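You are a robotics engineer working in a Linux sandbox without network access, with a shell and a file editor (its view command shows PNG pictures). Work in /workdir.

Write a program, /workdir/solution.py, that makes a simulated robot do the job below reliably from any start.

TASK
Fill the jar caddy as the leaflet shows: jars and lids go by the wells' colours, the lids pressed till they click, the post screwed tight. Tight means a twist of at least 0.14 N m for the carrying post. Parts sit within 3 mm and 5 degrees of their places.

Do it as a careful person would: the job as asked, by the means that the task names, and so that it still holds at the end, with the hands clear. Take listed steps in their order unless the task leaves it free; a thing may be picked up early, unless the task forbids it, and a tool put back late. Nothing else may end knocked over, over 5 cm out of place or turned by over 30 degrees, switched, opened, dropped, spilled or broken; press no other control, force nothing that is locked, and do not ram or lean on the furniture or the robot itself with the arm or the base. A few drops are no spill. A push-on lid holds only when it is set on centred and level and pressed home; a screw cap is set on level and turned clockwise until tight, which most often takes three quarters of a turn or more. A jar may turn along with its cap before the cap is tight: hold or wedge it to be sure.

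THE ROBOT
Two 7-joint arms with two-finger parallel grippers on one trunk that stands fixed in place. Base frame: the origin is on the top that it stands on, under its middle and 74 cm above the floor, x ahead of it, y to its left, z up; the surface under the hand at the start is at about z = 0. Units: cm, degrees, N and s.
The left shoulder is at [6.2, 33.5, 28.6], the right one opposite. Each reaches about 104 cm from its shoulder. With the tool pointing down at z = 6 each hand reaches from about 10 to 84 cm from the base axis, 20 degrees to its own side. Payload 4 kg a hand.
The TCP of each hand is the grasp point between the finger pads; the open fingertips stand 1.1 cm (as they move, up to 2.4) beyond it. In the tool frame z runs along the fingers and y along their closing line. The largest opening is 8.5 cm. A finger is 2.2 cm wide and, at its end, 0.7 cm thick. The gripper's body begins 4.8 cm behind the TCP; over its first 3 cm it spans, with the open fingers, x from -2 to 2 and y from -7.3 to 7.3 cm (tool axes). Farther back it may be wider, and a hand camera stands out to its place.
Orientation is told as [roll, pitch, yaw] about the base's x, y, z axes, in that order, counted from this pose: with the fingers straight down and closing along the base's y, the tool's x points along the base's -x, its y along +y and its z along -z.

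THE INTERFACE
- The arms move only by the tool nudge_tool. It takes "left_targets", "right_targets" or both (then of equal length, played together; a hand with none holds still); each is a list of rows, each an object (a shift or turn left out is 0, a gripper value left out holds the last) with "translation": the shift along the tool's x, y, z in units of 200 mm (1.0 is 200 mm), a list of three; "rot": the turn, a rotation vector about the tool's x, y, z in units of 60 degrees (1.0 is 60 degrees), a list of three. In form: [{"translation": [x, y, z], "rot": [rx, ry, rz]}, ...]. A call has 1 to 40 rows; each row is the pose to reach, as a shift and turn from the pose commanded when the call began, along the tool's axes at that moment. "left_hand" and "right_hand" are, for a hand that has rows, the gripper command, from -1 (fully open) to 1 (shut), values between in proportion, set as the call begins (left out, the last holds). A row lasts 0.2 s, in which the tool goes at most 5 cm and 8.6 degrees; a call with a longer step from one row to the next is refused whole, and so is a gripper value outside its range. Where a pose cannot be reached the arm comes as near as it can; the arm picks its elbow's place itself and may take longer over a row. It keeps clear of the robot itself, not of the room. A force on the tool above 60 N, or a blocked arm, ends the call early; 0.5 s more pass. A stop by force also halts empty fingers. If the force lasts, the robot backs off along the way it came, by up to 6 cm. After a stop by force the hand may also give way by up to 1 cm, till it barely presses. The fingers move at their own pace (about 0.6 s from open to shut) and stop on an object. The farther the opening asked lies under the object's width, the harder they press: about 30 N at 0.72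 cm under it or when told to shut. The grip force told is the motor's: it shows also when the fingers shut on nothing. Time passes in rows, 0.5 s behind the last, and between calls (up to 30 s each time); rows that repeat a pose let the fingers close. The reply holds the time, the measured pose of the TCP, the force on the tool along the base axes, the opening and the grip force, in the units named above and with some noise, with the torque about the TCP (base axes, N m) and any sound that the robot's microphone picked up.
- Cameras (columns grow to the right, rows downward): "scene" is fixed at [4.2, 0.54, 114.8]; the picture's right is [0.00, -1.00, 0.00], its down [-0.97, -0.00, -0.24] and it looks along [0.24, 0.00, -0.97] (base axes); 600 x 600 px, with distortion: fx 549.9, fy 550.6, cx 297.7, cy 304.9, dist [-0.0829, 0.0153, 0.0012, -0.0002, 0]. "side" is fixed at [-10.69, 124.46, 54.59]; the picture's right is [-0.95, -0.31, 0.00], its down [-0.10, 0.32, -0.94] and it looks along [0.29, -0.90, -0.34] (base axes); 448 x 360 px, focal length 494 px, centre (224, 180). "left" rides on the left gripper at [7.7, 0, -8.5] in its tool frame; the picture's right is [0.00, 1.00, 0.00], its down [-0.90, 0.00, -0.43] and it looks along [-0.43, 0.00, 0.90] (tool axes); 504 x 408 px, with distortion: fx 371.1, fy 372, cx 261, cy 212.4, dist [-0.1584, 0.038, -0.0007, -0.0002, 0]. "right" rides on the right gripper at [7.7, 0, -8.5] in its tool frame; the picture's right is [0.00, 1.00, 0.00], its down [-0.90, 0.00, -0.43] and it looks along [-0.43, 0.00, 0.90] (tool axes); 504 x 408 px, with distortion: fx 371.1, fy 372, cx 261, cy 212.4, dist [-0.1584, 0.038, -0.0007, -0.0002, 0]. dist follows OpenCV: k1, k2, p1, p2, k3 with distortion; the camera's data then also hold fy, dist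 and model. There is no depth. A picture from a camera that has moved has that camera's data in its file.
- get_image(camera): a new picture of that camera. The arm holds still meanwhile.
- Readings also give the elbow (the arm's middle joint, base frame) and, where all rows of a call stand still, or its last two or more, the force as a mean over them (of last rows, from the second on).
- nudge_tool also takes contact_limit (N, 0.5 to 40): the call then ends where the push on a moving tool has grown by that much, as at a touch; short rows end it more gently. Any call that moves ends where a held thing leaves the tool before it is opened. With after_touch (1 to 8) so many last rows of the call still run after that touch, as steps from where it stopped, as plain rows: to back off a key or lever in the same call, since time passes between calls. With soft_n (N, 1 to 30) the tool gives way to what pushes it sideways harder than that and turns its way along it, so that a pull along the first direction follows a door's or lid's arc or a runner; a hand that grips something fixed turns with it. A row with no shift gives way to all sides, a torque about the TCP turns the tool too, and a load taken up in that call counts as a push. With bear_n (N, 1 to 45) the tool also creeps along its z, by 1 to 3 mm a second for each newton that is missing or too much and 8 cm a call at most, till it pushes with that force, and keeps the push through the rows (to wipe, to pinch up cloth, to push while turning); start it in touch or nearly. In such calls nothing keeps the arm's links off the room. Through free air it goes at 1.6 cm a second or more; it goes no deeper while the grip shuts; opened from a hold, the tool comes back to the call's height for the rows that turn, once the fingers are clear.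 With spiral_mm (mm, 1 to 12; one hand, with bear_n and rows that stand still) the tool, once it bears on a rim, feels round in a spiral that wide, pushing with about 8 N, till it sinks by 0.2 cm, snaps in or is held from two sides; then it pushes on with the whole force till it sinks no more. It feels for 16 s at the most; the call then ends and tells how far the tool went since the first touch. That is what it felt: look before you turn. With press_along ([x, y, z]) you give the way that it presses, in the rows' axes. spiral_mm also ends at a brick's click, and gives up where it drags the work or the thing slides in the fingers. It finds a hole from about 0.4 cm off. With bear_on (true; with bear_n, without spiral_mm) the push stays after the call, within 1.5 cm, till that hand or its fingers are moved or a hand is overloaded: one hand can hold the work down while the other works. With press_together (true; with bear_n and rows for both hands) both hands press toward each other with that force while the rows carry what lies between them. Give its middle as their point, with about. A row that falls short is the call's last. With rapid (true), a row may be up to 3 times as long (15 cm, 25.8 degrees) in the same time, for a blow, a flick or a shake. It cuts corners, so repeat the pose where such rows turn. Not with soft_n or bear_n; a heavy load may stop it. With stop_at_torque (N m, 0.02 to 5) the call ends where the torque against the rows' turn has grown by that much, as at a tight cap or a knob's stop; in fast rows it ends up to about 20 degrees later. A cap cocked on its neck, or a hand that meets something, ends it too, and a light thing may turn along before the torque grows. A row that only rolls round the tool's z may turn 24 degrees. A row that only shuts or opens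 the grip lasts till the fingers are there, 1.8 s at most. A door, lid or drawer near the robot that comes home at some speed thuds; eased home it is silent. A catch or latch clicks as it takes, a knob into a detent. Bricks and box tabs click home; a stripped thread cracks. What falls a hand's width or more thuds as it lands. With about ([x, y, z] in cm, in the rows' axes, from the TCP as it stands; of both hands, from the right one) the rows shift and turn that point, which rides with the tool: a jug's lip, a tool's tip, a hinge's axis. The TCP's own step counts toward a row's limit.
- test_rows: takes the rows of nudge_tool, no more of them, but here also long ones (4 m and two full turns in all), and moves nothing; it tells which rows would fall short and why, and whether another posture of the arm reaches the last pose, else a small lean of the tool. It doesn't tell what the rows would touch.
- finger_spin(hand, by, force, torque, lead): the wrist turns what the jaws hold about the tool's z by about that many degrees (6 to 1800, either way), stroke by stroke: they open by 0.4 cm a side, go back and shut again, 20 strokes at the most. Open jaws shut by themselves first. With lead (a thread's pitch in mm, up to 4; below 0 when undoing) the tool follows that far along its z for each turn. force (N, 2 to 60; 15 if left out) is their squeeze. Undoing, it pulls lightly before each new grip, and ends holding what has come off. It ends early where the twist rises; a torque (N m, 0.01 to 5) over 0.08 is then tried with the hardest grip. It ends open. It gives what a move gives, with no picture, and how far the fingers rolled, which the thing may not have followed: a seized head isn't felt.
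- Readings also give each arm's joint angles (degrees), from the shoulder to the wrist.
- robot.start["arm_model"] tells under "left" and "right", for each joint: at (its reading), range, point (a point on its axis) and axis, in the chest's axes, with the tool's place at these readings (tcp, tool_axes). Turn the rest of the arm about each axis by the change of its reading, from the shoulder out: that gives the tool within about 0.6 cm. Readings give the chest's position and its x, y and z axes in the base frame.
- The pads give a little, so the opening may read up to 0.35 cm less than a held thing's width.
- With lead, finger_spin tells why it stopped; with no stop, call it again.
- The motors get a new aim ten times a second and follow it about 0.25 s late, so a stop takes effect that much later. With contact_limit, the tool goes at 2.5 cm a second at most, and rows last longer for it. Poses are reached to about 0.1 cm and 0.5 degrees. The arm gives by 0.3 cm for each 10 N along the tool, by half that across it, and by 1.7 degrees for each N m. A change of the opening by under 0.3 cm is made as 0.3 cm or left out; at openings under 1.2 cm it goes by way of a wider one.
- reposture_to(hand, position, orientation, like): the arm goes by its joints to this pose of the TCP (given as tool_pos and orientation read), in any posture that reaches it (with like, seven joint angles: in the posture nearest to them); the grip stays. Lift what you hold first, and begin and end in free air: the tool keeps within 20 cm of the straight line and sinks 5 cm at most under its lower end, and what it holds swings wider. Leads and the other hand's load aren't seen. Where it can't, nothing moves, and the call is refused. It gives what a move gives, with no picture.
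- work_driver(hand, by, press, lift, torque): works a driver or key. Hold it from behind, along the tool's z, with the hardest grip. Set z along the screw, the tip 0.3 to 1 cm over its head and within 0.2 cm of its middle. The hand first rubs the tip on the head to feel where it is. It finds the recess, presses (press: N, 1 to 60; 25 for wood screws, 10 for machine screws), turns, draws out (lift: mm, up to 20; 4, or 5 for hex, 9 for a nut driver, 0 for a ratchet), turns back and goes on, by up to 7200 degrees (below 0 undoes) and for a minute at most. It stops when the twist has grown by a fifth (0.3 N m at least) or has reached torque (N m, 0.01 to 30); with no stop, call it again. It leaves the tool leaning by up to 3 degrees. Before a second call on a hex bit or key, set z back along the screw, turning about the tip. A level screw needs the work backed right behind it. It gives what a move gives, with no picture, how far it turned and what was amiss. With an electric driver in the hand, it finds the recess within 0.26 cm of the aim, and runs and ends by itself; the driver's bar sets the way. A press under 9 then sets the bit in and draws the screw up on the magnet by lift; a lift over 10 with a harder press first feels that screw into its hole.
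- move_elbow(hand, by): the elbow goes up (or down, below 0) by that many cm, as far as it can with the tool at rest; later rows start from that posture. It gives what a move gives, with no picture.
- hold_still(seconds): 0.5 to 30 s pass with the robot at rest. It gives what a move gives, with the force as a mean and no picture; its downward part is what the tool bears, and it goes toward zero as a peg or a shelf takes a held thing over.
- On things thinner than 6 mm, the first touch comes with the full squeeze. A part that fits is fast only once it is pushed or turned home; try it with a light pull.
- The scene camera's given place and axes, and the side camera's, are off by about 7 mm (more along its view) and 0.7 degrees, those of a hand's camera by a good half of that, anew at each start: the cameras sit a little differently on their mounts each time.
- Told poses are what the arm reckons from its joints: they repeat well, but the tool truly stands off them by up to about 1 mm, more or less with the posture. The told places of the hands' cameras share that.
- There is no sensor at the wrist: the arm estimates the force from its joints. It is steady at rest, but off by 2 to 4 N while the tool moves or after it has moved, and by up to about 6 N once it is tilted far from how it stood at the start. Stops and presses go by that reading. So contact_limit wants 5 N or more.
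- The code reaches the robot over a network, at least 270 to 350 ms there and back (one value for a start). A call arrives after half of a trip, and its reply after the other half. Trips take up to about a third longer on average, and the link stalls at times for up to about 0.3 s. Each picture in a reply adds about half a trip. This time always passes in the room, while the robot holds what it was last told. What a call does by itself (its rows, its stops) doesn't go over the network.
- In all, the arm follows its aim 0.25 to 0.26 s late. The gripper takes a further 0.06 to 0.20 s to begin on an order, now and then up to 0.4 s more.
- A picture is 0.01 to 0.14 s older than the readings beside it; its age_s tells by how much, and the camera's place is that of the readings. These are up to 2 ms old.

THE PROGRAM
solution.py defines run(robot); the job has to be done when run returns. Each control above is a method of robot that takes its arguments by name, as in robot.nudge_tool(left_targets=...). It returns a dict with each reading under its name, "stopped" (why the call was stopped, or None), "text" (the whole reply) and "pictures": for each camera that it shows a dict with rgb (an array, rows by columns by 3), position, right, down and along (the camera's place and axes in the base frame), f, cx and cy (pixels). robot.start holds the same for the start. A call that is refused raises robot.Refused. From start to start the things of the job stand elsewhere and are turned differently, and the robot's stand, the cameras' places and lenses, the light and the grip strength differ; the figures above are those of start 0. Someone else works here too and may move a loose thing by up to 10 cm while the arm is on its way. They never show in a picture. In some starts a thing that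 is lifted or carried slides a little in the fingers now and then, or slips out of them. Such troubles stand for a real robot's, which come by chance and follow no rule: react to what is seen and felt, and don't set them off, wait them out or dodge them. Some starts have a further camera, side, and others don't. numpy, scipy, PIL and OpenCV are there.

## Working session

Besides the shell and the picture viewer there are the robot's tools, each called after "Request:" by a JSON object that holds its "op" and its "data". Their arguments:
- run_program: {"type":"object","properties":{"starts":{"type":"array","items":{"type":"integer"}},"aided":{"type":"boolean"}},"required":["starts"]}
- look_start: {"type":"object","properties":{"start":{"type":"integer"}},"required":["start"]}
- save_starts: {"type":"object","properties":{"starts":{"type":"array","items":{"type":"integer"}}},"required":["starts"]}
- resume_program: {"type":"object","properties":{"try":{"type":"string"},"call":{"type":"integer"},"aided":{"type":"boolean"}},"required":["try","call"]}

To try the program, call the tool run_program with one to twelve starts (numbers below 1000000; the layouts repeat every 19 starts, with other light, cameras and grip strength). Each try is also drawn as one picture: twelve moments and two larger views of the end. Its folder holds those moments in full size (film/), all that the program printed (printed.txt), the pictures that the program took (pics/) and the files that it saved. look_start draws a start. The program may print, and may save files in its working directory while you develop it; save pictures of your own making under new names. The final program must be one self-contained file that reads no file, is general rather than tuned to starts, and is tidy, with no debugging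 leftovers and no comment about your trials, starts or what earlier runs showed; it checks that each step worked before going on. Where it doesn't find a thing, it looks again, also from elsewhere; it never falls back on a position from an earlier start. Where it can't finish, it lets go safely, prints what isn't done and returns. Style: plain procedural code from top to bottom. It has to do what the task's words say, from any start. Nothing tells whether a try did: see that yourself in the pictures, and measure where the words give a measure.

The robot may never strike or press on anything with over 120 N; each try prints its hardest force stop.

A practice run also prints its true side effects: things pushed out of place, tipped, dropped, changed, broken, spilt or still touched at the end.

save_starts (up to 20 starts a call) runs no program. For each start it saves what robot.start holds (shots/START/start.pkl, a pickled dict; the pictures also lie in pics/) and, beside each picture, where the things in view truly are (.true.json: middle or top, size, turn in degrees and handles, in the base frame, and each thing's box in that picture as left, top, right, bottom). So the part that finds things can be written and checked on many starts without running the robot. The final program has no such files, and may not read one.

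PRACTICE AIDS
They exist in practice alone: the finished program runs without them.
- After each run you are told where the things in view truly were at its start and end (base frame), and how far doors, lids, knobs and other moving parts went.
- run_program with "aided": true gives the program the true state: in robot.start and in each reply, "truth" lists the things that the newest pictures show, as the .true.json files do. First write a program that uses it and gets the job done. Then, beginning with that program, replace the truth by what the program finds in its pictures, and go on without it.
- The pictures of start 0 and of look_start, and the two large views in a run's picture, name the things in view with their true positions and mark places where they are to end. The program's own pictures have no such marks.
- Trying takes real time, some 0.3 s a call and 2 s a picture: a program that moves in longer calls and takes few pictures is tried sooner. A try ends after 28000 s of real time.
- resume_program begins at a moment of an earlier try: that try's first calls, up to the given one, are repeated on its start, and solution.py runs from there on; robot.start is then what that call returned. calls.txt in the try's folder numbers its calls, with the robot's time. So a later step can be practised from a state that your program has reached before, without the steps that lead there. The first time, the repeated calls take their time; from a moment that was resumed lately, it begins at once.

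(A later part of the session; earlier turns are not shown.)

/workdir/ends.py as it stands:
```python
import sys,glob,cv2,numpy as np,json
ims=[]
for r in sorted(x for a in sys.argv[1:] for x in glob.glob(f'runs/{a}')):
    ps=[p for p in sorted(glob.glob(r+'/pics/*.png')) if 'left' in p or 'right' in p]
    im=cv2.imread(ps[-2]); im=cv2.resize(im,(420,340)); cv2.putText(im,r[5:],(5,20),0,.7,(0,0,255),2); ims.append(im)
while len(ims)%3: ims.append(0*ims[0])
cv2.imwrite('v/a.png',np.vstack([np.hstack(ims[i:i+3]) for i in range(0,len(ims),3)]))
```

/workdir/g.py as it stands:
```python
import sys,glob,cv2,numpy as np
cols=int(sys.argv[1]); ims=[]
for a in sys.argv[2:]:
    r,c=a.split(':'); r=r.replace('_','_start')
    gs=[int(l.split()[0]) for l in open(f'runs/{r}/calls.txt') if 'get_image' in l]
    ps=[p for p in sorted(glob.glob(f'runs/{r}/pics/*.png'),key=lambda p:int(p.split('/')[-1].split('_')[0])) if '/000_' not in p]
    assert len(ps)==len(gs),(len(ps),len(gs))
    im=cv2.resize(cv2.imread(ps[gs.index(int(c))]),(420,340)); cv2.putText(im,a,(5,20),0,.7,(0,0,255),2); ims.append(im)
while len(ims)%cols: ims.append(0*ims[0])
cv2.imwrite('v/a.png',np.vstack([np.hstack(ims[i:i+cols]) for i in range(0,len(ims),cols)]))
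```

View /workdir/v/a.png

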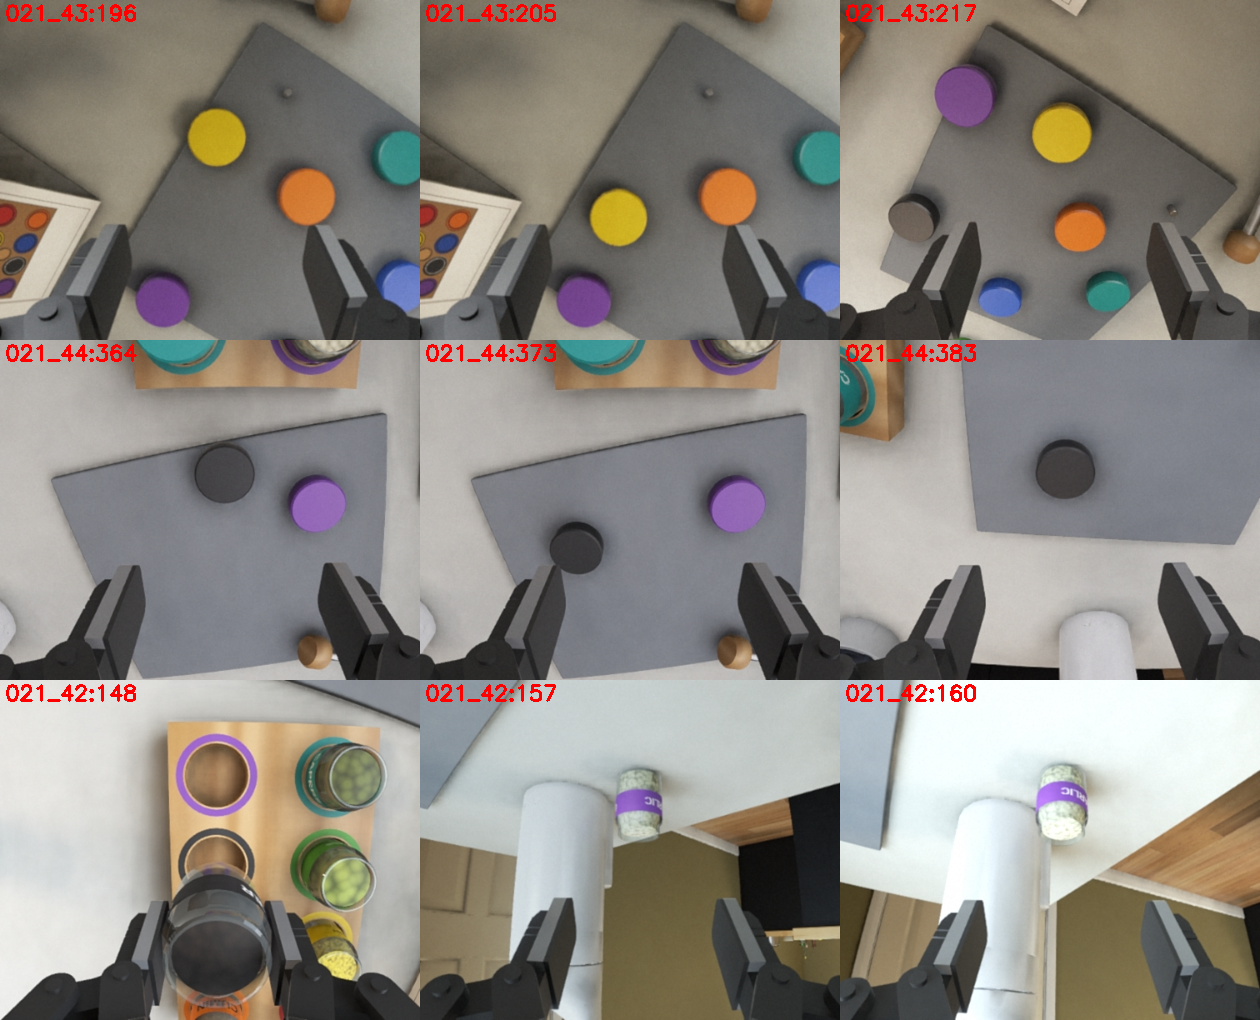

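Request:
{"op": "run_program", "data": {"starts": [47,49,50,51,52,53]}}

```text
start 47: the program ran to its end; ended at 1251 s after 494 calls; force stops 0; side effects: none; picture: runs/022_start47/film.png
truly, at the start (base frame, cm): jar caddy middle [33.8, -13.5, 2.3], turned 96.0 degrees; caper jar middle [39.7, 29.2, 3.8], turned -69.0 degrees; pistachio jar middle [46.0, 20.4, 3.8], turned -118.0 degrees; lemon zest jar middle [17.0, 27.1, 2.1], turned 96.0 degrees; chilli jar middle [38.5, 10.9, 3.8], turned -121.0 degrees; garlic jar middle [10.0, 18.0, 3.0], turned 154.0 degrees; pepper jar middle [47.6, 5.0, 3.8], turned -129.0 degrees; salt jar middle [36.7, 19.0, 3.8], turned 52.0 degrees; cumin jar middle [17.3, 11.9, 2.1], turned 96.0 degrees; teal lid middle [36.1, -53.3, 1.6], turned -28.0 degrees; green lid middle [24.9, -49.0, 1.6], turned -5.0 degrees; yellow lid middle [46.0, -42.2, 1.6], turned 90.0 degrees; red lid middle [19.5, -35.5, 0.8], turned 132.0 degrees; purple lid middle [45.7, -32.0, 1.6], turned 89.0 degrees; black lid middle [37.0, -33.7, 1.6], turned 90.0 degrees; blue lid middle [28.0, -42.2, 1.6], turned 90.0 degrees
truly, at the end (base frame, cm): jar caddy middle [33.7, -13.5, 2.3], turned 96.0 degrees; caper jar middle [30.8, -23.4, 4.3], turned -129.0 degrees; pistachio jar middle [30.0, -17.0, 4.3], turned -58.0 degrees; lemon zest jar middle [29.4, -10.7, 4.3], turned 94.0 degrees; chilli jar middle [28.7, -4.3, 4.3], turned -151.0 degrees; garlic jar middle [38.9, -22.6, 4.3], turned -57.0 degrees; pepper jar middle [38.2, -16.2, 4.3], turned -130.0 degrees; salt jar middle [37.5, -9.8, 4.3], turned 67.0 degrees; cumin jar middle [36.8, -3.4, 4.3], turned -125.0 degrees; teal lid middle [30.8, -23.4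, 7.1], turned 32.0 degrees; green lid middle [30.0, -17.0, 7.1], turned 100.0 degrees; yellow lid middle [29.4, -10.7, 7.1], turned 150.0 degrees; red lid middle [28.7, -4.3, 7.1], turned -138.0 degrees; purple lid middle [38.9, -22.6, 7.1], turned 103.0 degrees; black lid middle [38.2, -16.2, 7.1], turned 120.0 degrees; blue lid middle [37.5, -9.8, 7.1], turned -165.0 degrees
the fingers didn't get hold of the orange jar
The caddy is filled.

start 49: the program ran to its end; ended at 1156 s after 421 calls; force stops 0; side effects: none; picture: runs/022_start49/film.png
truly, at the start (base frame, cm): jar caddy middle [38.9, 7.6, 2.3], turned 69.0 degrees; caper jar middle [34.5, 49.4, 3.8], turned 42.0 degrees; pistachio jar middle [48.9, 39.6, 3.8], turned -171.0 degrees; lemon zest jar middle [23.7, 49.8, 3.8], turned -2.0 degrees; chilli jar middle [39.6, 29.4, 3.8], turned -168.0 degrees; garlic jar middle [23.9, 41.4, 3.8], turned -71.0 degrees; pepper jar middle [46.8, 31.0, 3.8], turned 6.0 degrees; salt jar middle [42.4, 39.7, 3.8], turned -150.0 degrees; cumin jar middle [19.2, 29.3, 3.0], turned -162.0 degrees; teal lid middle [39.1, -34.5, 1.6], turned -119.0 degrees; green lid middle [24.8, -35.1, 1.5], turned 135.0 degrees; yellow lid middle [49.4, -24.0, 1.6], turned 20.0 degrees; red lid middle [21.9, -9.2, 1.2], turned -106.0 degrees; purple lid middle [46.4, -16.5, 1.6], turned 75.0 degrees; black lid middle [32.1, -13.0, 1.6], turned -40.0 degrees; blue lid middle [11.8, -21.4, 0.8], turned -69.0 degrees
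truly, at the end (base frame, cm): jar caddy middle [38.9, 7.6, 2.3], turned 69.0 degrees; caper jar middle [31.7, 0.0, 4.3], turned -48.0 degrees; pistachio jar middle [34.0, 6.0, 4.3], turned 115.0 degrees; lemon zest jar middle [36.2, 11.9, 4.3], turned 43.0 degrees; chilli jar middle [38.6, 18.0, 4.3], turned 132.0 degrees; garlic jar middle [39.4, -2.8, 4.3], turned -41.0 degrees; pepper jar middle [41.6, 3.2, 4.3], turned -11.0 degrees; salt jar middle [43.9, 9.2, 4.3], turned -167.0 degrees; cumin jar middle [46.2, 15.2, 4.3], turned -72.0 degrees; teal lid middle [31.7, 0.0, 7.1], turned -43.0 degrees; green lid middle [34.0, 6.0, 7.1], turned 141.0 degrees; yellow lid middle [36.2, 11.9, 7.1], turned 20.0 degrees; red lid middle [38.6, 18.0, 7.1], turned -142.0 degrees; purple lid middle [39.4, -2.8, 7.1], turned 88.0 degrees; black lid middle [41.6, 3.2, 7.1], turned -42.0 degrees; blue lid middle [43.9, 9.2, 7.1], turned 78.0 degrees
the orange lid slipped out
The caddy is filled.

start 50: the program ran to its end; ended at 1217 s after 438 calls; force stops 0; side effects: none; picture: runs/022_start50/film.png
truly, at the start (base frame, cm): jar caddy middle [32.2, 9.0, 2.3], turned -9.0 degrees; caper jar middle [29.0, 51.2, 3.8], turned 10.0 degrees; pistachio jar middle [40.7, 41.3, 3.8], turned -2.0 degrees; lemon zest jar middle [8.3, 43.4, 3.0], turned 69.0 degrees; chilli jar middle [32.0, 33.7, 3.8], turned -90.0 degrees; garlic jar middle [23.0, 42.2, 3.8], turned -90.0 degrees; pepper jar middle [42.7, 23.2, 2.1], turned -174.0 degrees; salt jar middle [29.3, 42.8, 3.8], turned -89.0 degrees; cumin jar middle [20.3, 32.8, 3.8], turned 131.0 degrees; teal lid middle [32.1, -26.1, 1.6], turned 92.0 degrees; green lid middle [16.9, -28.6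, 1.3], turned 12.0 degrees; yellow lid middle [40.9, -17.4, 1.6], turned 92.0 degrees; red lid middle [21.2, -5.4, 1.6], turned 172.0 degrees; purple lid middle [43.2, -9.4, 1.6], turned 23.0 degrees; black lid middle [31.6, -9.2, 1.6], turned 92.0 degrees; blue lid middle [22.9, -17.9, 1.6], turned 92.0 degrees
truly, at the end (base frame, cm): jar caddy middle [32.2, 9.0, 2.3], turned -9.0 degrees; caper jar middle [23.4, 14.6, 4.3], turned -64.0 degrees; pistachio jar middle [29.8, 13.5, 4.3], turned -21.0 degrees; lemon zest jar middle [36.1, 12.5, 4.3], turned -157.0 degrees; chilli jar middle [42.5, 11.4, 4.3], turned -179.0 degrees; garlic jar middle [22.1, 6.6, 4.3], turned -135.0 degrees; pepper jar middle [28.4, 5.6, 4.3], turned -94.0 degrees; salt jar middle [34.7, 4.5, 4.3], turned -150.0 degrees; cumin jar middle [41.1, 3.5, 4.3], turned 85.0 degrees; teal lid middle [23.4, 14.6, 7.1], turned -73.0 degrees; green lid middle [29.8, 13.5, 7.1], turned -38.0 degrees; yellow lid middle [36.1, 12.5, 7.1], turned 121.0 degrees; red lid middle [42.5, 11.4, 7.1], turned -143.0 degrees; purple lid middle [22.1, 6.6, 7.1], turned 23.0 degrees; black lid middle [28.4, 5.6, 7.1], turned 107.0 degrees; blue lid middle [34.7, 4.5, 7.1], turned 121.0 degrees
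the fingers didn't get hold of the red jar
The caddy is filled.

start 51: the program ran to its end; ended at 1267 s after 468 calls; force stops 0; side effects: none; picture: runs/022_start51/film.png
truly, at the start (base frame, cm): jar caddy middle [36.4, -7.1, 2.3], turned -89.0 degrees; caper jar middle [41.8, 31.4, 3.8], turned -131.0 degrees; pistachio jar middle [47.0, 24.4, 3.8], turned 67.0 degrees; lemon zest jar middle [26.8, 34.9, 3.8], turned 57.0 degrees; chilli jar middle [35.1, 12.0, 3.8], turned 56.0 degrees; garlic jar middle [17.7, 26.5, 2.1], turned -85.0 degrees; pepper jar middle [47.4, 16.2, 3.8], turned -173.0 degrees; salt jar middle [38.9, 24.3, 3.8], turned 117.0 degrees; cumin jar middle [18.5, 11.4, 3.0], turned -97.0 degrees; teal lid middle [39.0, -40.3, 1.6], turned 51.0 degrees; green lid middle [21.2, -44.7, 1.2], turned 9.0 degrees; yellow lid middle [46.0, -37.2, 1.6], turned 90.0 degrees; red lid middle [18.8, -31.2, 0.8], turned 93.0 degrees; purple lid middle [47.6, -26.4, 1.6], turned 37.0 degrees; black lid middle [35.8, -25.0, 1.6], turned 81.0 degrees; blue lid middle [28.0, -37.2, 1.6], turned 90.0 degrees
truly, at the end (base frame, cm): jar caddy middle [36.4, -7.1, 2.3], turned -89.0 degrees; caper jar middle [40.4, 2.6, 4.3], turned -176.0 degrees; pistachio jar middle [40.5, -3.8, 4.3], turned 37.0 degrees; lemon zest jar middle [40.6, -10.2, 4.3], turned 117.0 degrees; chilli jar middle [40.7, -16.6, 4.3], turned 26.0 degrees; garlic jar middle [32.2, 2.5, 4.3], turned -72.0 degrees; pepper jar middle [32.3, -3.9, 4.3], turned 143.0 degrees; salt jar middle [32.3, -10.3, 4.3], turned 52.0 degrees; cumin jar middle [32.5, -16.8, 4.3], turned -126.0 degrees; teal lid middle [40.4, 2.6, 7.1], turned 113.0 degrees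; green lid middle [40.5, -3.8, 7.1], turned 122.0 degrees; yellow lid middle [40.6, -10.2, 7.1], turned 121.0 degrees; red lid middle [40.7, -16.6, 7.1], turned 152.0 degrees; purple lid middle [32.2, 2.5, 7.1], turned 83.0 degrees; black lid middle [32.3, -3.9, 7.1], turned 81.0 degrees; blue lid middle [32.3, -10.3, 7.1], turned 120.0 degrees
the fingers didn't get hold of the blue jar
The caddy is filled.

start 52: the program ran to its end; ended at 1071 s after 401 calls; force stops 0; side effects: none; picture: runs/022_start52/film.png
truly, at the start (base frame, cm): jar caddy middle [35.8, 12.3, 2.3], turned -97.0 degrees; caper jar middle [36.5, 50.7, 3.8], turned -96.0 degrees; pistachio jar middle [44.6, 38.7, 3.8], turned 104.0 degrees; lemon zest jar middle [28.8, 55.7, 3.8], turned 59.0 degrees; chilli jar middle [34.6, 37.5, 3.8], turned 169.0 degrees; garlic jar middle [26.7, 43.2, 3.8], turned -96.0 degrees; pepper jar middle [44.7, 30.5, 3.8], turned 100.0 degrees; salt jar middle [43.1, 47.4, 3.8], turned 4.0 degrees; cumin jar middle [26.3, 31.4, 3.8], turned -133.0 degrees; teal lid middle [40.2, -29.3, 1.6], turned 160.0 degrees; green lid middle [22.0, -26.8, 1.6], turned 72.0 degrees; yellow lid middle [42.0, -15.9, 1.6], turned -99.0 degrees; red lid middle [26.0, -9.3, 1.6], turned 91.0 degrees; purple lid middle [44.0, -9.1, 1.6], turned 91.0 degrees; black lid middle [35.0, -9.2, 1.6], turned 91.0 degrees; blue lid middle [26.1, -17.8, 1.6], turned 91.0 degrees
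truly, at the end (base frame, cm): jar caddy middle [35.8, 12.3, 2.3], turned -97.0 degrees; caper jar middle [41.1, 21.3, 4.3], turned -141.0 degrees; pistachio jar middle [40.3, 14.9, 4.3], turned 59.0 degrees; lemon zest jar middle [39.5, 8.5, 4.3], turned -16.0 degrees; chilli jar middle [38.8, 2.2, 4.3], turned 94.0 degrees; garlic jar middle [32.9, 22.3, 4.3], turned 173.0 degrees; pepper jar middle [32.2, 16.0, 4.3], turned 69.0 degrees; salt jar middle [31.4, 9.7, 4.3], turned -42.0 degrees; cumin jar middle [30.6, 3.3, 4.3], turned -72.0 degrees; teal lid middle [41.1, 21.3, 7.1], turned -156.0 degrees; green lid middle [40.3, 14.9, 7.1], turned 116.0 degrees; yellow lid middle [39.5, 8.5, 7.1], turned -84.0 degrees; red lid middle [38.8, 2.2, 7.1], turned 106.0 degrees; purple lid middle [32.9, 22.3, 7.1], turned 136.0 degrees; black lid middle [32.2, 16.0, 7.1], turned 121.0 degrees; blue lid middle [31.4, 9.7, 7.1], turned 167.0 degrees
The caddy is filled.

start 53: the program ran to its end; ended at 1331 s after 527 calls; force stops 0; side effects: none; picture: runs/022_start53/film.png
truly, at the start (base frame, cm): jar caddy middle [39.8, -11.1, 2.3], turned -88.0 degrees; caper jar middle [37.6, 22.3, 3.8], turned -61.0 degrees; pistachio jar middle [42.1, 15.1, 3.8], turned -86.0 degrees; lemon zest jar middle [25.7, 17.8, 3.8], turned 150.0 degrees; chilli jar middle [37.0, 8.7, 3.8], turned -90.0 degrees; garlic jar middle [10.7, 6.7, 3.0], turned 116.0 degrees; pepper jar middle [43.7, 7.0, 3.8], turned 61.0 degrees; salt jar middle [34.3, 14.5, 3.8], turned 167.0 degrees; cumin jar middle [17.0, 7.2, 2.1], turned 89.0 degrees; teal lid middle [38.8, -48.7, 1.6], turned -42.0 degrees; green lid middle [22.1, -47.1, 1.6], turned -84.0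 degrees; yellow lid middle [47.1, -38.7, 1.6], turned -14.0 degrees; red lid middle [22.0, -29.4, 1.6], turned 22.0 degrees; purple lid middle [46.9, -31.4, 1.6], turned -68.0 degrees; black lid middle [35.2, -32.3, 1.6], turned 85.0 degrees; blue lid middle [14.7, -41.5, 0.8], turned 138.0 degrees
truly, at the end (base frame, cm): jar caddy middle [39.8, -11.1, 2.3], turned -89.0 degrees; caper jar middle [43.7, -1.4, 4.3], turned -92.0 degrees; pistachio jar middle [43.9, -7.8, 4.3], turned -71.0 degrees; lemon zest jar middle [44.0, -14.2, 4.3], turned -88.0 degrees; chilli jar middle [44.2, -20.6, 4.3], turned 31.0 degrees; garlic jar middle [35.5, -1.5, 4.3], turned 94.0 degrees; pepper jar middle [35.7, -8.0, 4.3], turned 107.0 degrees; salt jar middle [35.9, -14.4, 4.3], turned -144.0 degrees; cumin jar middle [36.0, -20.8, 4.3], turned -47.0 degrees; teal lid middle [43.7, -1.4, 7.1], turned 18.0 degrees; green lid middle [43.9, -7.8, 7.1], turned -9.0 degrees; yellow lid middle [44.0, -14.2, 7.1], turned -14.0 degrees; red lid middle [44.2, -20.6, 7.1], turned 51.0 degrees; purple lid middle [35.5, -1.5, 7.1], turned -24.0 degrees; black lid middle [35.7, -8.0, 7.1], turned 115.0 degrees; blue lid middle [35.9, -14.4, 7.1], turned -117.0 degrees
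the fingers didn't get hold of the purple jar
The caddy is filled.
```

```bash
cd /workdir && python ends.py '022_*'; for s in 47 50 51 53; do echo $s; awk '{k=substr($4,1,1); if($4=="get_image") printf(" G%d", $1); else printf("%s",k)}' runs/022_start$s/calls.txt | cut -c130-; echo; done
```

```text
47
nnnr G62nnnnnr G69tnnnnr G76nnnnnr G83tnnnnr G90nnnnnr G97tnnnnr G104nnnnnnr G112tnnnnr G119nnnnnr G126tnnnnr G133nnnnnr G140tnnnnnnr G149nr G152nr G155tnnnnr G162nr G165nnnnnr G172tnnnntntntntntntn G190nnnnnrrr G199tnnnnr G206nnnnnr G213tnnnnr G220nnnnnr G227tnnnnr G234nnnnnr G241tnnnnr G248nnnnnrr G256r G258r G260nr G263tnnnnr G270nnnnnr G277tnnnnr G284nnnnnnnnnnnnr G298tnnnnr G305nnnnnnnnnnnnr G319tnnnnr G326nnnnnnnnnnnnr G340tnnnnr G347nnnnnnnnnnnnr G361tnnnnr G368nnnnnnnnnnnnr G382tnnnnr G389nnnnnnnnnnnnr G403tnnnnr G410nnnnnnnnnnnnr G424tnnnnr G431nnnnnnnnnnnnr G445r G447r G449nr G452tnnnnr G459nnnnnrrr G468tnnnnr G475nnffnnnnnnnr G488r G490r G492r

50
nnnnnr G64nr G67nr G70tnnnnr G77nnnnnr G84tnnnnr G91nnnnnr G98tnnnnr G105nnnnnr G112tnnnnr G119nnnnnr G126tnnnnr G133nnnnnrrr G142tnnnnr G149nnnnnr G156tnnnnr G163nnnnnr G170tnnnnr G177nnnnnr G184tnnnnr G191nnnnnr G198tnnnnr G205nnnnnr G212r G214r G216nr G219tnnnnr G226nnnnnnnnnnnnr G240tnnnnr G247nnnnnnnnnnnnr G261tnnnnr G268nnnnnnnnnnnnr G282tnnnnr G289nnnnnnnnnnnrnr G304tnnnnr G311nnnnnnnnnnnnr G325tnnnnr G332nnnnnnnnnnnnr G346tnnnnr G353nnnnnnnnnnnnr G367tnnnnr G374nnnnnnnnnnnrnr G389r G391r G393rnr G397tnnnnr G404nnnnnrrr G413tnnnnr G420nnffnnnnnnrr G433r G435r G437r

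51
nnnr G62nnnnnr G69tnnnnr G76nnnnnr G83tnnnnr G90nnnnnr G97tnnnnr G104nnnnrnr G112tnnnnr G119nnnnnr G126tnnnnnnr G135rnr G139r G141r G143nr G146tnnnnr G153nnnnnr G160tnnnnr G167nnnnnr G174tnnnnr G181nnnnnr G188tnnnnr G195nnnnnr G202tnnnnr G209nnnnrnr G217r G219r G221nr G224tnnnnr G231nnnnnr G238tnnnnr G245nnnnnnnnnnnnr G259tnnnnr G266nnnnnnnnnnnnr G280tnnnnr G287nnnnnnnnnnnnr G301tnnnnr G308nnnnnnnnnnnnr G322tnnnnr G329nnnnnnnnnnnnr G343tnnnnr G350nnnnnnnnnnnnr G364tnnnnr G371nnnnnnnnnnnnr G385tnnnnr G392nnnnnnnnnnnnr G406r G408r G410nrrr G415tnnnnr G422nnnnnr G429tnnnnr G436nnnnnr G443tnnnnr G450nnffnnnnnnnr G463r G465r G467r

53
nnnr G62nnnnnr G69tnnnnr G76nnnnnnr G84tnnnnr G91nnnnnr G98tnnnnr G105nnnnrnr G113tnnnnr G120nnnnnr G127tnnnntntntntntntn G145nnnnnr G152tnnnnr G159nnnnrnr G167tnnnntntntntntntn G185nr G188nnnnnr G195nr G198tnnnntntntntntntntn G218nnnnnr G225tnnnnr G232nnnnnr G239tnnnnr G246nnnnnr G253tnnnnnnr G262rnr G266r G268r G270nr G273tnnnnr G280nnnnnr G287r G289r G291nr G294tnnnnr G301nnnnnnnnnnnnr G315tnnnnr G322nnnnnnnnnnnnr G336tnnnnr G343nnnnnnnnnnnnr G357tnnnnr G364nnnnnnnnnnnnr G378tnnnnr G385nnnnnnnnnnnnr G399tnnnnr G406nnnnnr G413tnnnnr G420nnnnnnnnnnnnr G434tnnnnr G441nnnnnnnnnnnnr G455tnnnnr G462nnnnnnnnnnnnr G476r G478r G480nr G483tnnnnr G490nnnnnrrr G499tnnnnr G506nnffnnnnnnnr G519r G521r G523r
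```

View /workdir/v/a.png

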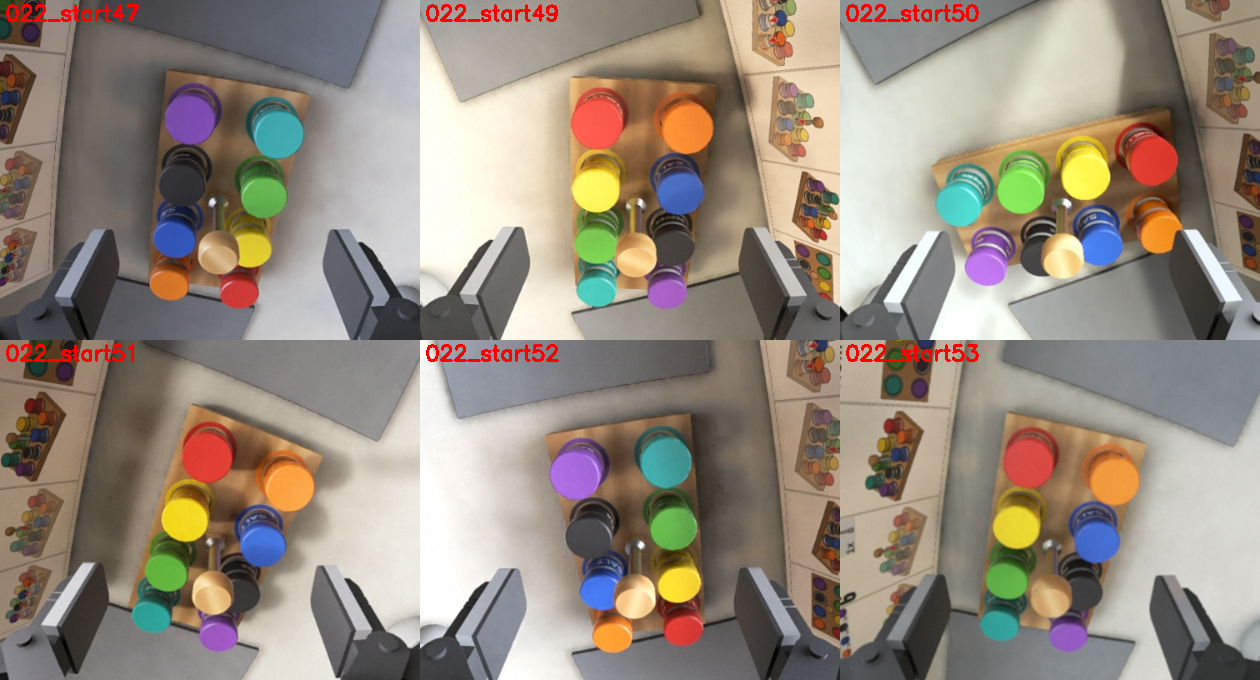

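```bash
cd /workdir && python g.py 4 022_47:140 022_50:55 022_51:126 022_53:253 022_47:149 022_50:64 022_51:135 022_53:262 && echo ok
```

```text
ok
```

View /workdir/v/a.png

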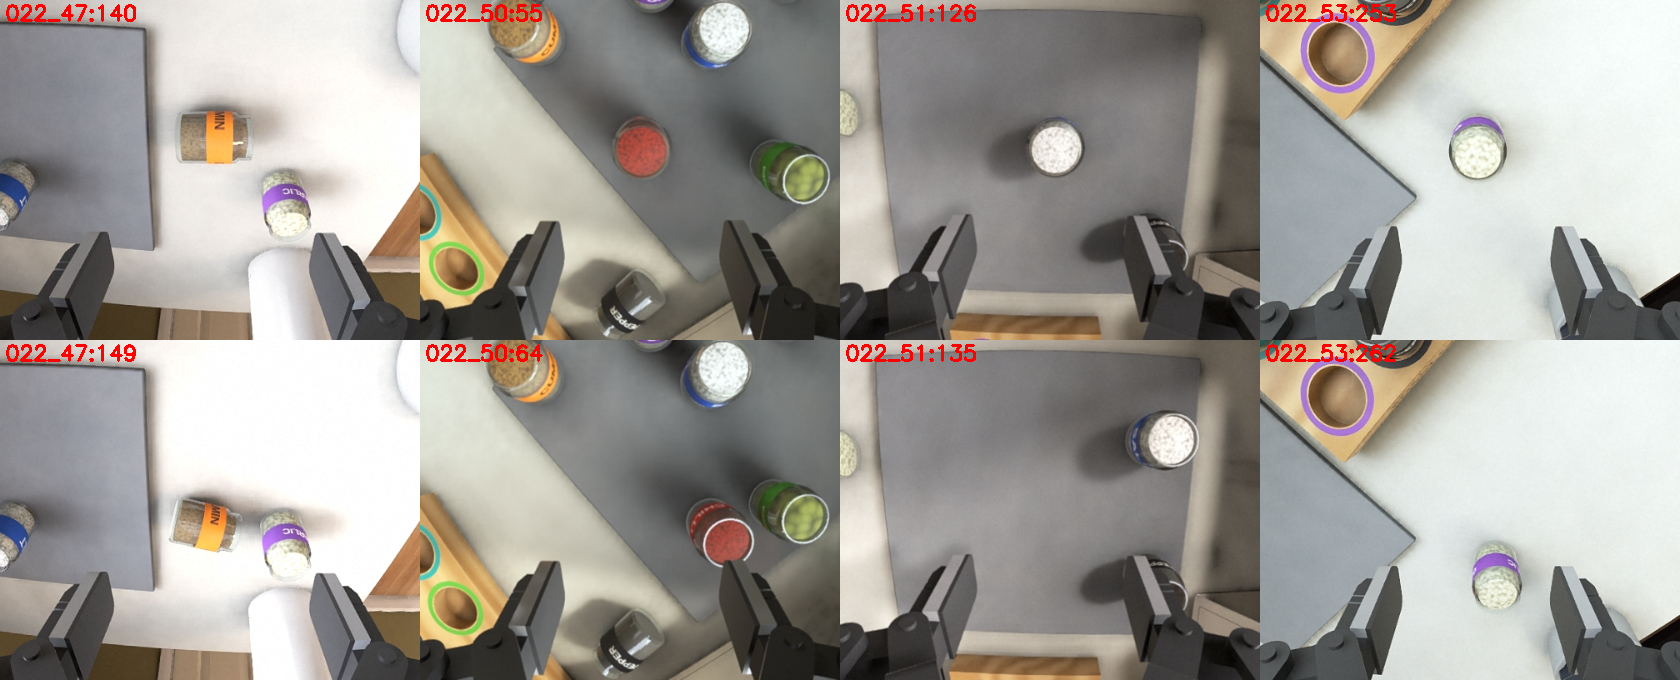

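Request:
{"op": "run_program", "data": {"starts": [54,55,56,57,58,59,67]}}

```text
start 54: the program ran to its end; ended at 1105 s after 405 calls; force stops 0; side effects: none; picture: runs/023_start54/film.png
truly, at the start (base frame, cm): jar caddy middle [36.4, -13.2, 2.3], turned -86.0 degrees; caper jar middle [34.1, 24.6, 3.8], turned 148.0 degrees; pistachio jar middle [46.9, 21.7, 3.8], turned 149.0 degrees; lemon zest jar middle [14.1, 25.0, 3.0], turned 57.0 degrees; chilli jar middle [35.9, 6.9, 3.8], turned -61.0 degrees; garlic jar middle [27.9, 18.1, 3.8], turned -88.0 degrees; pepper jar middle [47.6, 14.6, 3.8], turned 87.0 degrees; salt jar middle [36.0, 17.3, 3.8], turned -31.0 degrees; cumin jar middle [24.4, 11.6, 3.8], turned -151.0 degrees; teal lid middle [35.7, -51.0, 1.6], turned 90.0 degrees; green lid middle [7.6, -50.8, 0.8], turned 59.0 degrees; yellow lid middle [44.6, -42.5, 1.6], turned 90.0 degrees; red lid middle [20.4, -30.8, 1.3], turned 33.0 degrees; purple lid middle [44.3, -35.1, 1.6], turned 9.0 degrees; black lid middle [35.6, -34.0, 1.6], turned 90.0 degrees; blue lid middle [22.7, -41.8, 1.6], turned 58.0 degrees
truly, at the end (base frame, cm): jar caddy middle [36.4, -13.1, 2.3], turned -86.0 degrees; caper jar middle [39.8, -3.2, 4.3], turned 116.0 degrees; pistachio jar middle [40.3, -9.6, 4.3], turned 148.0 degrees; lemon zest jar middle [40.8, -16.0, 4.3], turned -154.0 degrees; chilli jar middle [41.3, -22.4, 4.3], turned -58.0 degrees; garlic jar middle [31.6, -3.8, 4.3], turned -118.0 degrees; pepper jar middle [32.1, -10.2, 4.3], turned 71.0 degrees; salt jar middle [32.6, -16.7, 4.3], turned -17.0 degrees; cumin jar middle [33.1, -23.0, 4.3], turned 149.0 degrees; teal lid middle [39.8, -3.2,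 7.1], turned 164.0 degrees; green lid middle [40.3, -9.6, 7.1], turned 58.0 degrees; yellow lid middle [40.8, -16.0, 7.1], turned 120.0 degrees; red lid middle [41.3, -22.4, 7.1], turned -12.0 degrees; purple lid middle [31.6, -3.8, 7.1], turned 69.0 degrees; black lid middle [32.1, -10.2, 7.1], turned 76.0 degrees; blue lid middle [32.6, -16.7, 7.1], turned 13.0 degrees
The caddy is filled.

start 55: the program ran to its end; ended at 1100 s after 405 calls; force stops 0; side effects: none; picture: runs/023_start55/film.png
truly, at the start (base frame, cm): jar caddy middle [38.9, 7.9, 2.3], turned -87.0 degrees; caper jar middle [41.1, 47.0, 3.8], turned 51.0 degrees; pistachio jar middle [43.7, 38.7, 3.8], turned 1.0 degrees; lemon zest jar middle [26.2, 50.2, 3.8], turned 161.0 degrees; chilli jar middle [37.3, 30.4, 3.8], turned 41.0 degrees; garlic jar middle [24.9, 39.1, 3.8], turned -148.0 degrees; pepper jar middle [45.1, 28.3, 3.8], turned -94.0 degrees; salt jar middle [36.8, 37.5, 3.8], turned -94.0 degrees; cumin jar middle [19.7, 27.7, 3.4], turned 156.0 degrees; teal lid middle [35.5, -31.3, 1.6], turned -147.0 degrees; green lid middle [28.0, -30.7, 1.6], turned 90.0 degrees; yellow lid middle [44.4, -22.5, 1.6], turned 45.0 degrees; red lid middle [16.5, -10.4, 0.8], turned -32.0 degrees; purple lid middle [43.0, -14.1, 1.6], turned -171.0 degrees; black lid middle [33.2, -13.5, 1.6], turned -126.0 degrees; blue lid middle [18.1, -24.1, 0.8], turned -43.0 degrees
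truly, at the end (base frame, cm): jar caddy middle [38.9, 7.9, 2.3], turned -87.0 degrees; caper jar middle [42.6, 17.7, 4.3], turned 5.0 degrees; pistachio jar middle [42.9, 11.3, 4.3], turned -58.0 degrees; lemon zest jar middle [43.3, 4.9, 4.3], turned 57.0 degrees; chilli jar middle [43.6, -1.5, 4.3], turned -4.0 degrees; garlic jar middle [34.4, 17.3, 4.3], turned 122.0 degrees; pepper jar middle [34.7, 11.0, 4.3], turned -124.0 degrees; salt jar middle [35.1, 4.5, 4.3], turned 146.0 degrees; cumin jar middle [35.4, -1.8, 4.3], turned -164.0 degrees; teal lid middle [42.6, 17.7, 7.1], turned -118.0 degrees; green lid middle [42.9, 11.3, 7.1], turned 105.0 degrees; yellow lid middle [43.3, 4.9, 7.1], turned 60.0 degrees; red lid middle [43.6, -1.5, 7.1], turned -3.0 degrees; purple lid middle [34.4, 17.3, 7.1], turned -140.0 degrees; black lid middle [34.7, 11.0, 7.1], turned -96.0 degrees; blue lid middle [35.1, 4.5, 7.1], turned 47.0 degrees
The caddy is filled.

start 56: the program ran to its end; ended at 1119 s after 419 calls; force stops 0; side effects: none; picture: runs/023_start56/film.png
truly, at the start (base frame, cm): jar caddy middle [34.4, 10.8, 2.3], turned -8.0 degrees; caper jar middle [32.5, 50.4, 3.8], turned 80.0 degrees; pistachio jar middle [47.2, 38.1, 3.8], turned -93.0 degrees; lemon zest jar middle [16.5, 44.9, 3.0], turned 48.0 degrees; chilli jar middle [34.6, 30.6, 3.8], turned 92.0 degrees; garlic jar middle [22.6, 35.7, 3.8], turned 80.0 degrees; pepper jar middle [43.8, 28.9, 3.8], turned -92.0 degrees; salt jar middle [37.7, 36.8, 3.8], turned -32.0 degrees; cumin jar middle [25.8, 29.5, 3.8], turned -92.0 degrees; teal lid middle [36.7, -30.9, 1.6], turned 90.0 degrees; green lid middle [28.0, -30.7, 1.6], turned 90.0 degrees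; yellow lid middle [46.0, -22.2, 1.6], turned 90.0 degrees; red lid middle [16.4, -11.6, 0.8], turned -44.0 degrees; purple lid middle [45.0, -10.2, 1.6], turned -152.0 degrees; black lid middle [32.2, -12.1, 1.6], turned 1.0 degrees; blue lid middle [8.3, -24.6, 0.8], turned 175.0 degrees
truly, at the end (base frame, cm): jar caddy middle [34.4, 10.8, 2.3], turned -8.0 degrees; caper jar middle [25.6, 16.2, 4.3], turned -10.0 degrees; pistachio jar middle [31.9, 15.3, 4.3], turned -134.0 degrees; lemon zest jar middle [38.3, 14.3, 4.3], turned 3.0 degrees; chilli jar middle [44.6, 13.5, 4.3], turned 33.0 degrees; garlic jar middle [24.4, 8.2, 4.3], turned 65.0 degrees; pepper jar middle [30.7, 7.2, 4.3], turned -122.0 degrees; salt jar middle [37.0, 6.3, 4.3], turned -77.0 degrees; cumin jar middle [43.4, 5.4, 4.3], turned -92.0 degrees; teal lid middle [25.6, 16.2, 7.1], turned 60.0 degrees; green lid middle [31.9, 15.3, 7.1], turned -164.0 degrees; yellow lid middle [38.3, 14.3, 7.1], turned 120.0 degrees; red lid middle [44.6, 13.5, 7.1], turned 20.0 degrees; purple lid middle [24.4, 8.2, 7.1], turned -122.0 degrees; black lid middle [30.7, 7.3, 7.1], turned 16.0 degrees; blue lid middle [37.0, 6.3, 7.1], turned 25.0 degrees
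The caddy is filled.

start 57: the program ran to its end; ended at 1251 s after 466 calls; force stops 0; side effects: none; picture: runs/023_start57/film.png
truly, at the start (base frame, cm): jar caddy middle [34.9, -2.3, 2.3], turned -14.0 degrees; caper jar middle [40.4, 33.8, 3.8], turned 103.0 degrees; pistachio jar middle [43.2, 27.6, 3.8], turned -102.0 degrees; lemon zest jar middle [26.2, 46.5, 2.1], turned -8.0 degrees; chilli jar middle [34.7, 19.0, 3.8], turned -171.0 degrees; garlic jar middle [17.0, 27.5, 3.0], turned 83.0 degrees; pepper jar middle [46.2, 16.8, 3.8], turned -90.0 degrees; salt jar middle [37.0, 27.2, 3.8], turned -90.0 degrees; cumin jar middle [28.0, 18.7, 3.8], turned -90.0 degrees; teal lid middle [40.1, -44.1, 1.6], turned -22.0 degrees; green lid middle [28.0, -35.3, 1.6], turned -71.0 degrees; yellow lid middle [47.3, -33.0, 1.6], turned -115.0 degrees; red lid middle [28.0, -23.7, 1.6], turned 90.0 degrees; purple lid middle [43.6, -21.7, 1.6], turned 108.0 degrees; black lid middle [37.0, -23.7, 1.6], turned 90.0 degrees; blue lid middle [15.9, -30.3, 0.8], turned -5.0 degrees
truly, at the end (base frame, cm): jar caddy middle [34.8, -2.3, 2.3], turned -14.0 degrees; caper jar middle [26.5, 4.0, 4.3], turned 43.0 degrees; pistachio jar middle [32.7, 2.5, 4.3], turned 77.0 degrees; lemon zest jar middle [39.0, 1.0, 4.3], turned 153.0 degrees; chilli jar middle [45.2, -0.5, 4.3], turned -156.0 degrees; garlic jar middle [24.6, -4.0, 4.3], turned -174.0 degrees; pepper jar middle [30.8, -5.5, 4.3], turned -117.0 degrees; salt jar middle [37.0, -7.0, 4.3], turned -132.0 degrees; cumin jar middle [43.3, -8.5, 4.3], turned -104.0 degrees; teal lid middle [26.5, 4.0, 7.1], turned 52.0 degrees; green lid middle [32.7, 2.5, 7.1],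 turned 5.0 degrees; yellow lid middle [39.0, 1.0, 7.1], turned -10.0 degrees; red lid middle [45.2, -0.5, 7.1], turned 105.0 degrees; purple lid middle [24.6, -4.0, 7.1], turned 153.0 degrees; black lid middle [30.8, -5.5, 7.1], turned 120.0 degrees; blue lid middle [37.0, -7.0, 7.1], turned -94.0 degrees
The caddy is filled.

start 58: the program ran to its end; ended at 1090 s after 405 calls; force stops 0; side effects: none; picture: runs/023_start58/film.png
truly, at the start (base frame, cm): jar caddy middle [40.1, 5.7, 2.3], turned 89.0 degrees; caper jar middle [38.1, 55.6, 2.1], turned 179.0 degrees; pistachio jar middle [46.1, 36.8, 3.8], turned -91.0 degrees; lemon zest jar middle [24.4, 46.0, 3.8], turned -170.0 degrees; chilli jar middle [34.7, 24.2, 3.8], turned 94.0 degrees; garlic jar middle [26.3, 34.1, 3.8], turned -81.0 degrees; pepper jar middle [47.7, 25.3, 3.8], turned -77.0 degrees; salt jar middle [34.5, 36.2, 3.8], turned 106.0 degrees; cumin jar middle [24.5, 26.4, 3.8], turned -138.0 degrees; teal lid middle [32.6, -34.6, 1.6], turned 87.0 degrees; green lid middle [13.4, -22.9, 0.8], turned -17.0 degrees; yellow lid middle [46.5, -20.5, 1.6], turned 46.0 degrees; red lid middle [22.4, -15.0, 1.4], turned -58.0 degrees; purple lid middle [47.1, -12.5, 1.6], turned -146.0 degrees; black lid middle [38.5, -14.4, 1.6], turned 23.0 degrees; blue lid middle [28.0, -22.2, 1.6], turned 90.0 degrees
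truly, at the end (base frame, cm): jar caddy middle [40.1, 5.7, 2.3], turned 89.0 degrees; caper jar middle [35.8, -3.9, 4.3], turned 174.0 degrees; pistachio jar middle [36.0, 2.5, 4.3], turned -137.0 degrees; lemon zest jar middle [36.2, 8.9, 4.3], turned -111.0 degrees; chilli jar middle [36.3, 15.3, 4.3], turned 79.0 degrees; garlic jar middle [44.1, -4.1, 4.3], turned 160.0 degrees; pepper jar middle [44.2, 2.3, 4.3], turned -122.0 degrees; salt jar middle [44.3, 8.7, 4.3], turned 76.0 degrees; cumin jar middle [44.5, 15.1, 4.3], turned -153.0 degrees; teal lid middle [35.8, -3.9, 7.1], turned 102.0 degrees; green lid middle [36.0, 2.5, 7.1], turned -77.0 degrees; yellow lid middle [36.2, 8.9, 7.1], turned 61.0 degrees; red lid middle [36.3, 15.3, 7.1], turned -104.0 degrees; purple lid middle [44.1, -4.1, 7.1], turned -132.0 degrees; black lid middle [44.2, 2.3, 7.1], turned 53.0 degrees; blue lid middle [44.3, 8.7, 7.1], turned 120.0 degrees
The caddy is filled.

start 59: the program ran to its end; ended at 1232 s after 438 calls; force stops 0; side effects: none; picture: runs/023_start59/film.png
truly, at the start (base frame, cm): jar caddy middle [36.5, 7.5, 2.3], turned -90.0 degrees; caper jar middle [40.3, 49.0, 3.8], turned 92.0 degrees; pistachio jar middle [47.9, 38.6, 3.8], turned 56.0 degrees; lemon zest jar middle [26.3, 48.6, 3.8], turned -58.0 degrees; chilli jar middle [33.7, 23.0, 3.6], turned -89.0 degrees; garlic jar middle [19.6, 37.8, 3.0], turned 95.0 degrees; pepper jar middle [47.7, 25.5, 3.8], turned 121.0 degrees; salt jar middle [39.5, 35.7, 3.8], turned 14.0 degrees; cumin jar middle [28.0, 28.7, 3.8], turned -90.0 degrees; teal lid middle [37.0, -30.7, 1.6], turned 90.0 degrees; green lid middle [28.0, -30.7, 1.6], turned 90.0 degrees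; yellow lid middle [47.2, -20.4, 1.6], turned 163.0 degrees; red lid middle [27.0, -10.6, 1.6], turned -168.0 degrees; purple lid middle [46.0, -13.7, 1.6], turned 90.0 degrees; black lid middle [39.0, -14.0, 1.6], turned 160.0 degrees; blue lid middle [16.8, -19.5, 0.8], turned 141.0 degrees
truly, at the end (base frame, cm): jar caddy middle [36.5, 7.5, 2.3], turned -90.0 degrees; caper jar middle [40.6, 17.1, 4.3], turned 36.0 degrees; pistachio jar middle [40.7, 10.7, 4.3], turned 26.0 degrees; lemon zest jar middle [40.7, 4.2, 4.3], turned -178.0 degrees; chilli jar middle [40.6, -2.2, 4.3], turned -95.0 degrees; garlic jar middle [32.5, 17.2, 4.3], turned -10.0 degrees; pepper jar middle [32.4, 10.8, 4.3], turned 81.0 degrees; salt jar middle [32.4, 4.4, 4.3], turned -35.0 degrees; cumin jar middle [32.4, -2.0, 4.3], turned 164.0 degrees; teal lid middle [40.6, 17.1, 7.1], turned 120.0 degrees; green lid middle [40.7, 10.7, 7.1], turned 120.0 degrees; yellow lid middle [40.7, 4.2, 7.1], turned 163.0 degrees; red lid middle [40.6, -2.2, 7.1], turned -152.0 degrees; purple lid middle [32.5, 17.2, 7.1], turned 119.0 degrees; black lid middle [32.4, 10.8, 7.1], turned -129.0 degrees; blue lid middle [32.4, 4.4, 7.1], turned -159.0 degrees
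the black jar slipped out
the post slipped out
The caddy is filled.

start 67: the program ran to its end; ended at 1220 s after 460 calls; force stops 0; side effects: none; picture: runs/023_start67/film.png
truly, at the start (base frame, cm): jar caddy middle [35.8, 8.9, 2.3], turned 16.0 degrees; caper jar middle [42.0, 45.0, 3.8], turned -176.0 degrees; pistachio jar middle [47.9, 39.3, 3.8], turned -43.0 degrees; lemon zest jar middle [16.3, 40.3, 2.1], turned -97.0 degrees; chilli jar middle [37.1, 25.5, 3.8], turned 104.0 degrees; garlic jar middle [23.5, 39.4, 3.8], turned 122.0 degrees; pepper jar middle [46.1, 30.9, 3.8], turned 78.0 degrees; salt jar middle [34.9, 37.2, 3.8], turned -102.0 degrees; cumin jar middle [22.3, 31.1, 3.8], turned -160.0 degrees; teal lid middle [36.5, -32.1, 1.6], turned 86.0 degrees; green lid middle [26.4, -34.7, 1.6], turned -131.0 degrees; yellow lid middle [46.1, -24.2, 1.6], turned 86.0 degrees; red lid middle [23.5, -9.9, 1.3], turned 20.0 degrees; purple lid middle [46.9, -12.4, 1.6], turned 28.0 degrees; black lid middle [37.7, -11.6, 1.6], turned -152.0 degrees; blue lid middle [22.6, -24.5, 1.5], turned 100.0 degrees
truly, at the end (base frame, cm): jar caddy middle [35.7, 9.0, 2.3], turned 17.0 degrees; caper jar middle [25.3, 10.2, 4.3], turned 110.0 degrees; pistachio jar middle [31.5, 12.0, 4.3], turned -86.0 degrees; lemon zest jar middle [37.6, 13.8, 4.3], turned -106.0 degrees; chilli jar middle [43.8, 15.7, 4.3], turned 93.0 degrees; garlic jar middle [27.8, 2.3, 4.3], turned -45.0 degrees; pepper jar middle [33.9, 4.2, 4.3], turned 33.0 degrees; salt jar middle [40.0, 6.0, 4.3], turned 154.0 degrees; cumin jar middle [46.1, 7.9, 4.3], turned 50.0 degrees; teal lid middle [25.3, 10.2, 7.1], turned 162.0 degrees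; green lid middle [31.5, 12.0, 7.1], turned -51.0 degrees; yellow lid middle [37.6, 13.8, 7.1], turned 160.0 degrees; red lid middle [43.8, 15.7, 7.1], turned 53.0 degrees; purple lid middle [27.8, 2.3, 7.1], turned 57.0 degrees; black lid middle [33.9, 4.2, 7.1], turned -138.0 degrees; blue lid middle [40.0, 6.0, 7.1], turned 43.0 degrees
the green lid slipped out
The caddy is filled.
```

```bash
cd /workdir && python ends.py '023_*' && echo ok
```

```text
ok
```

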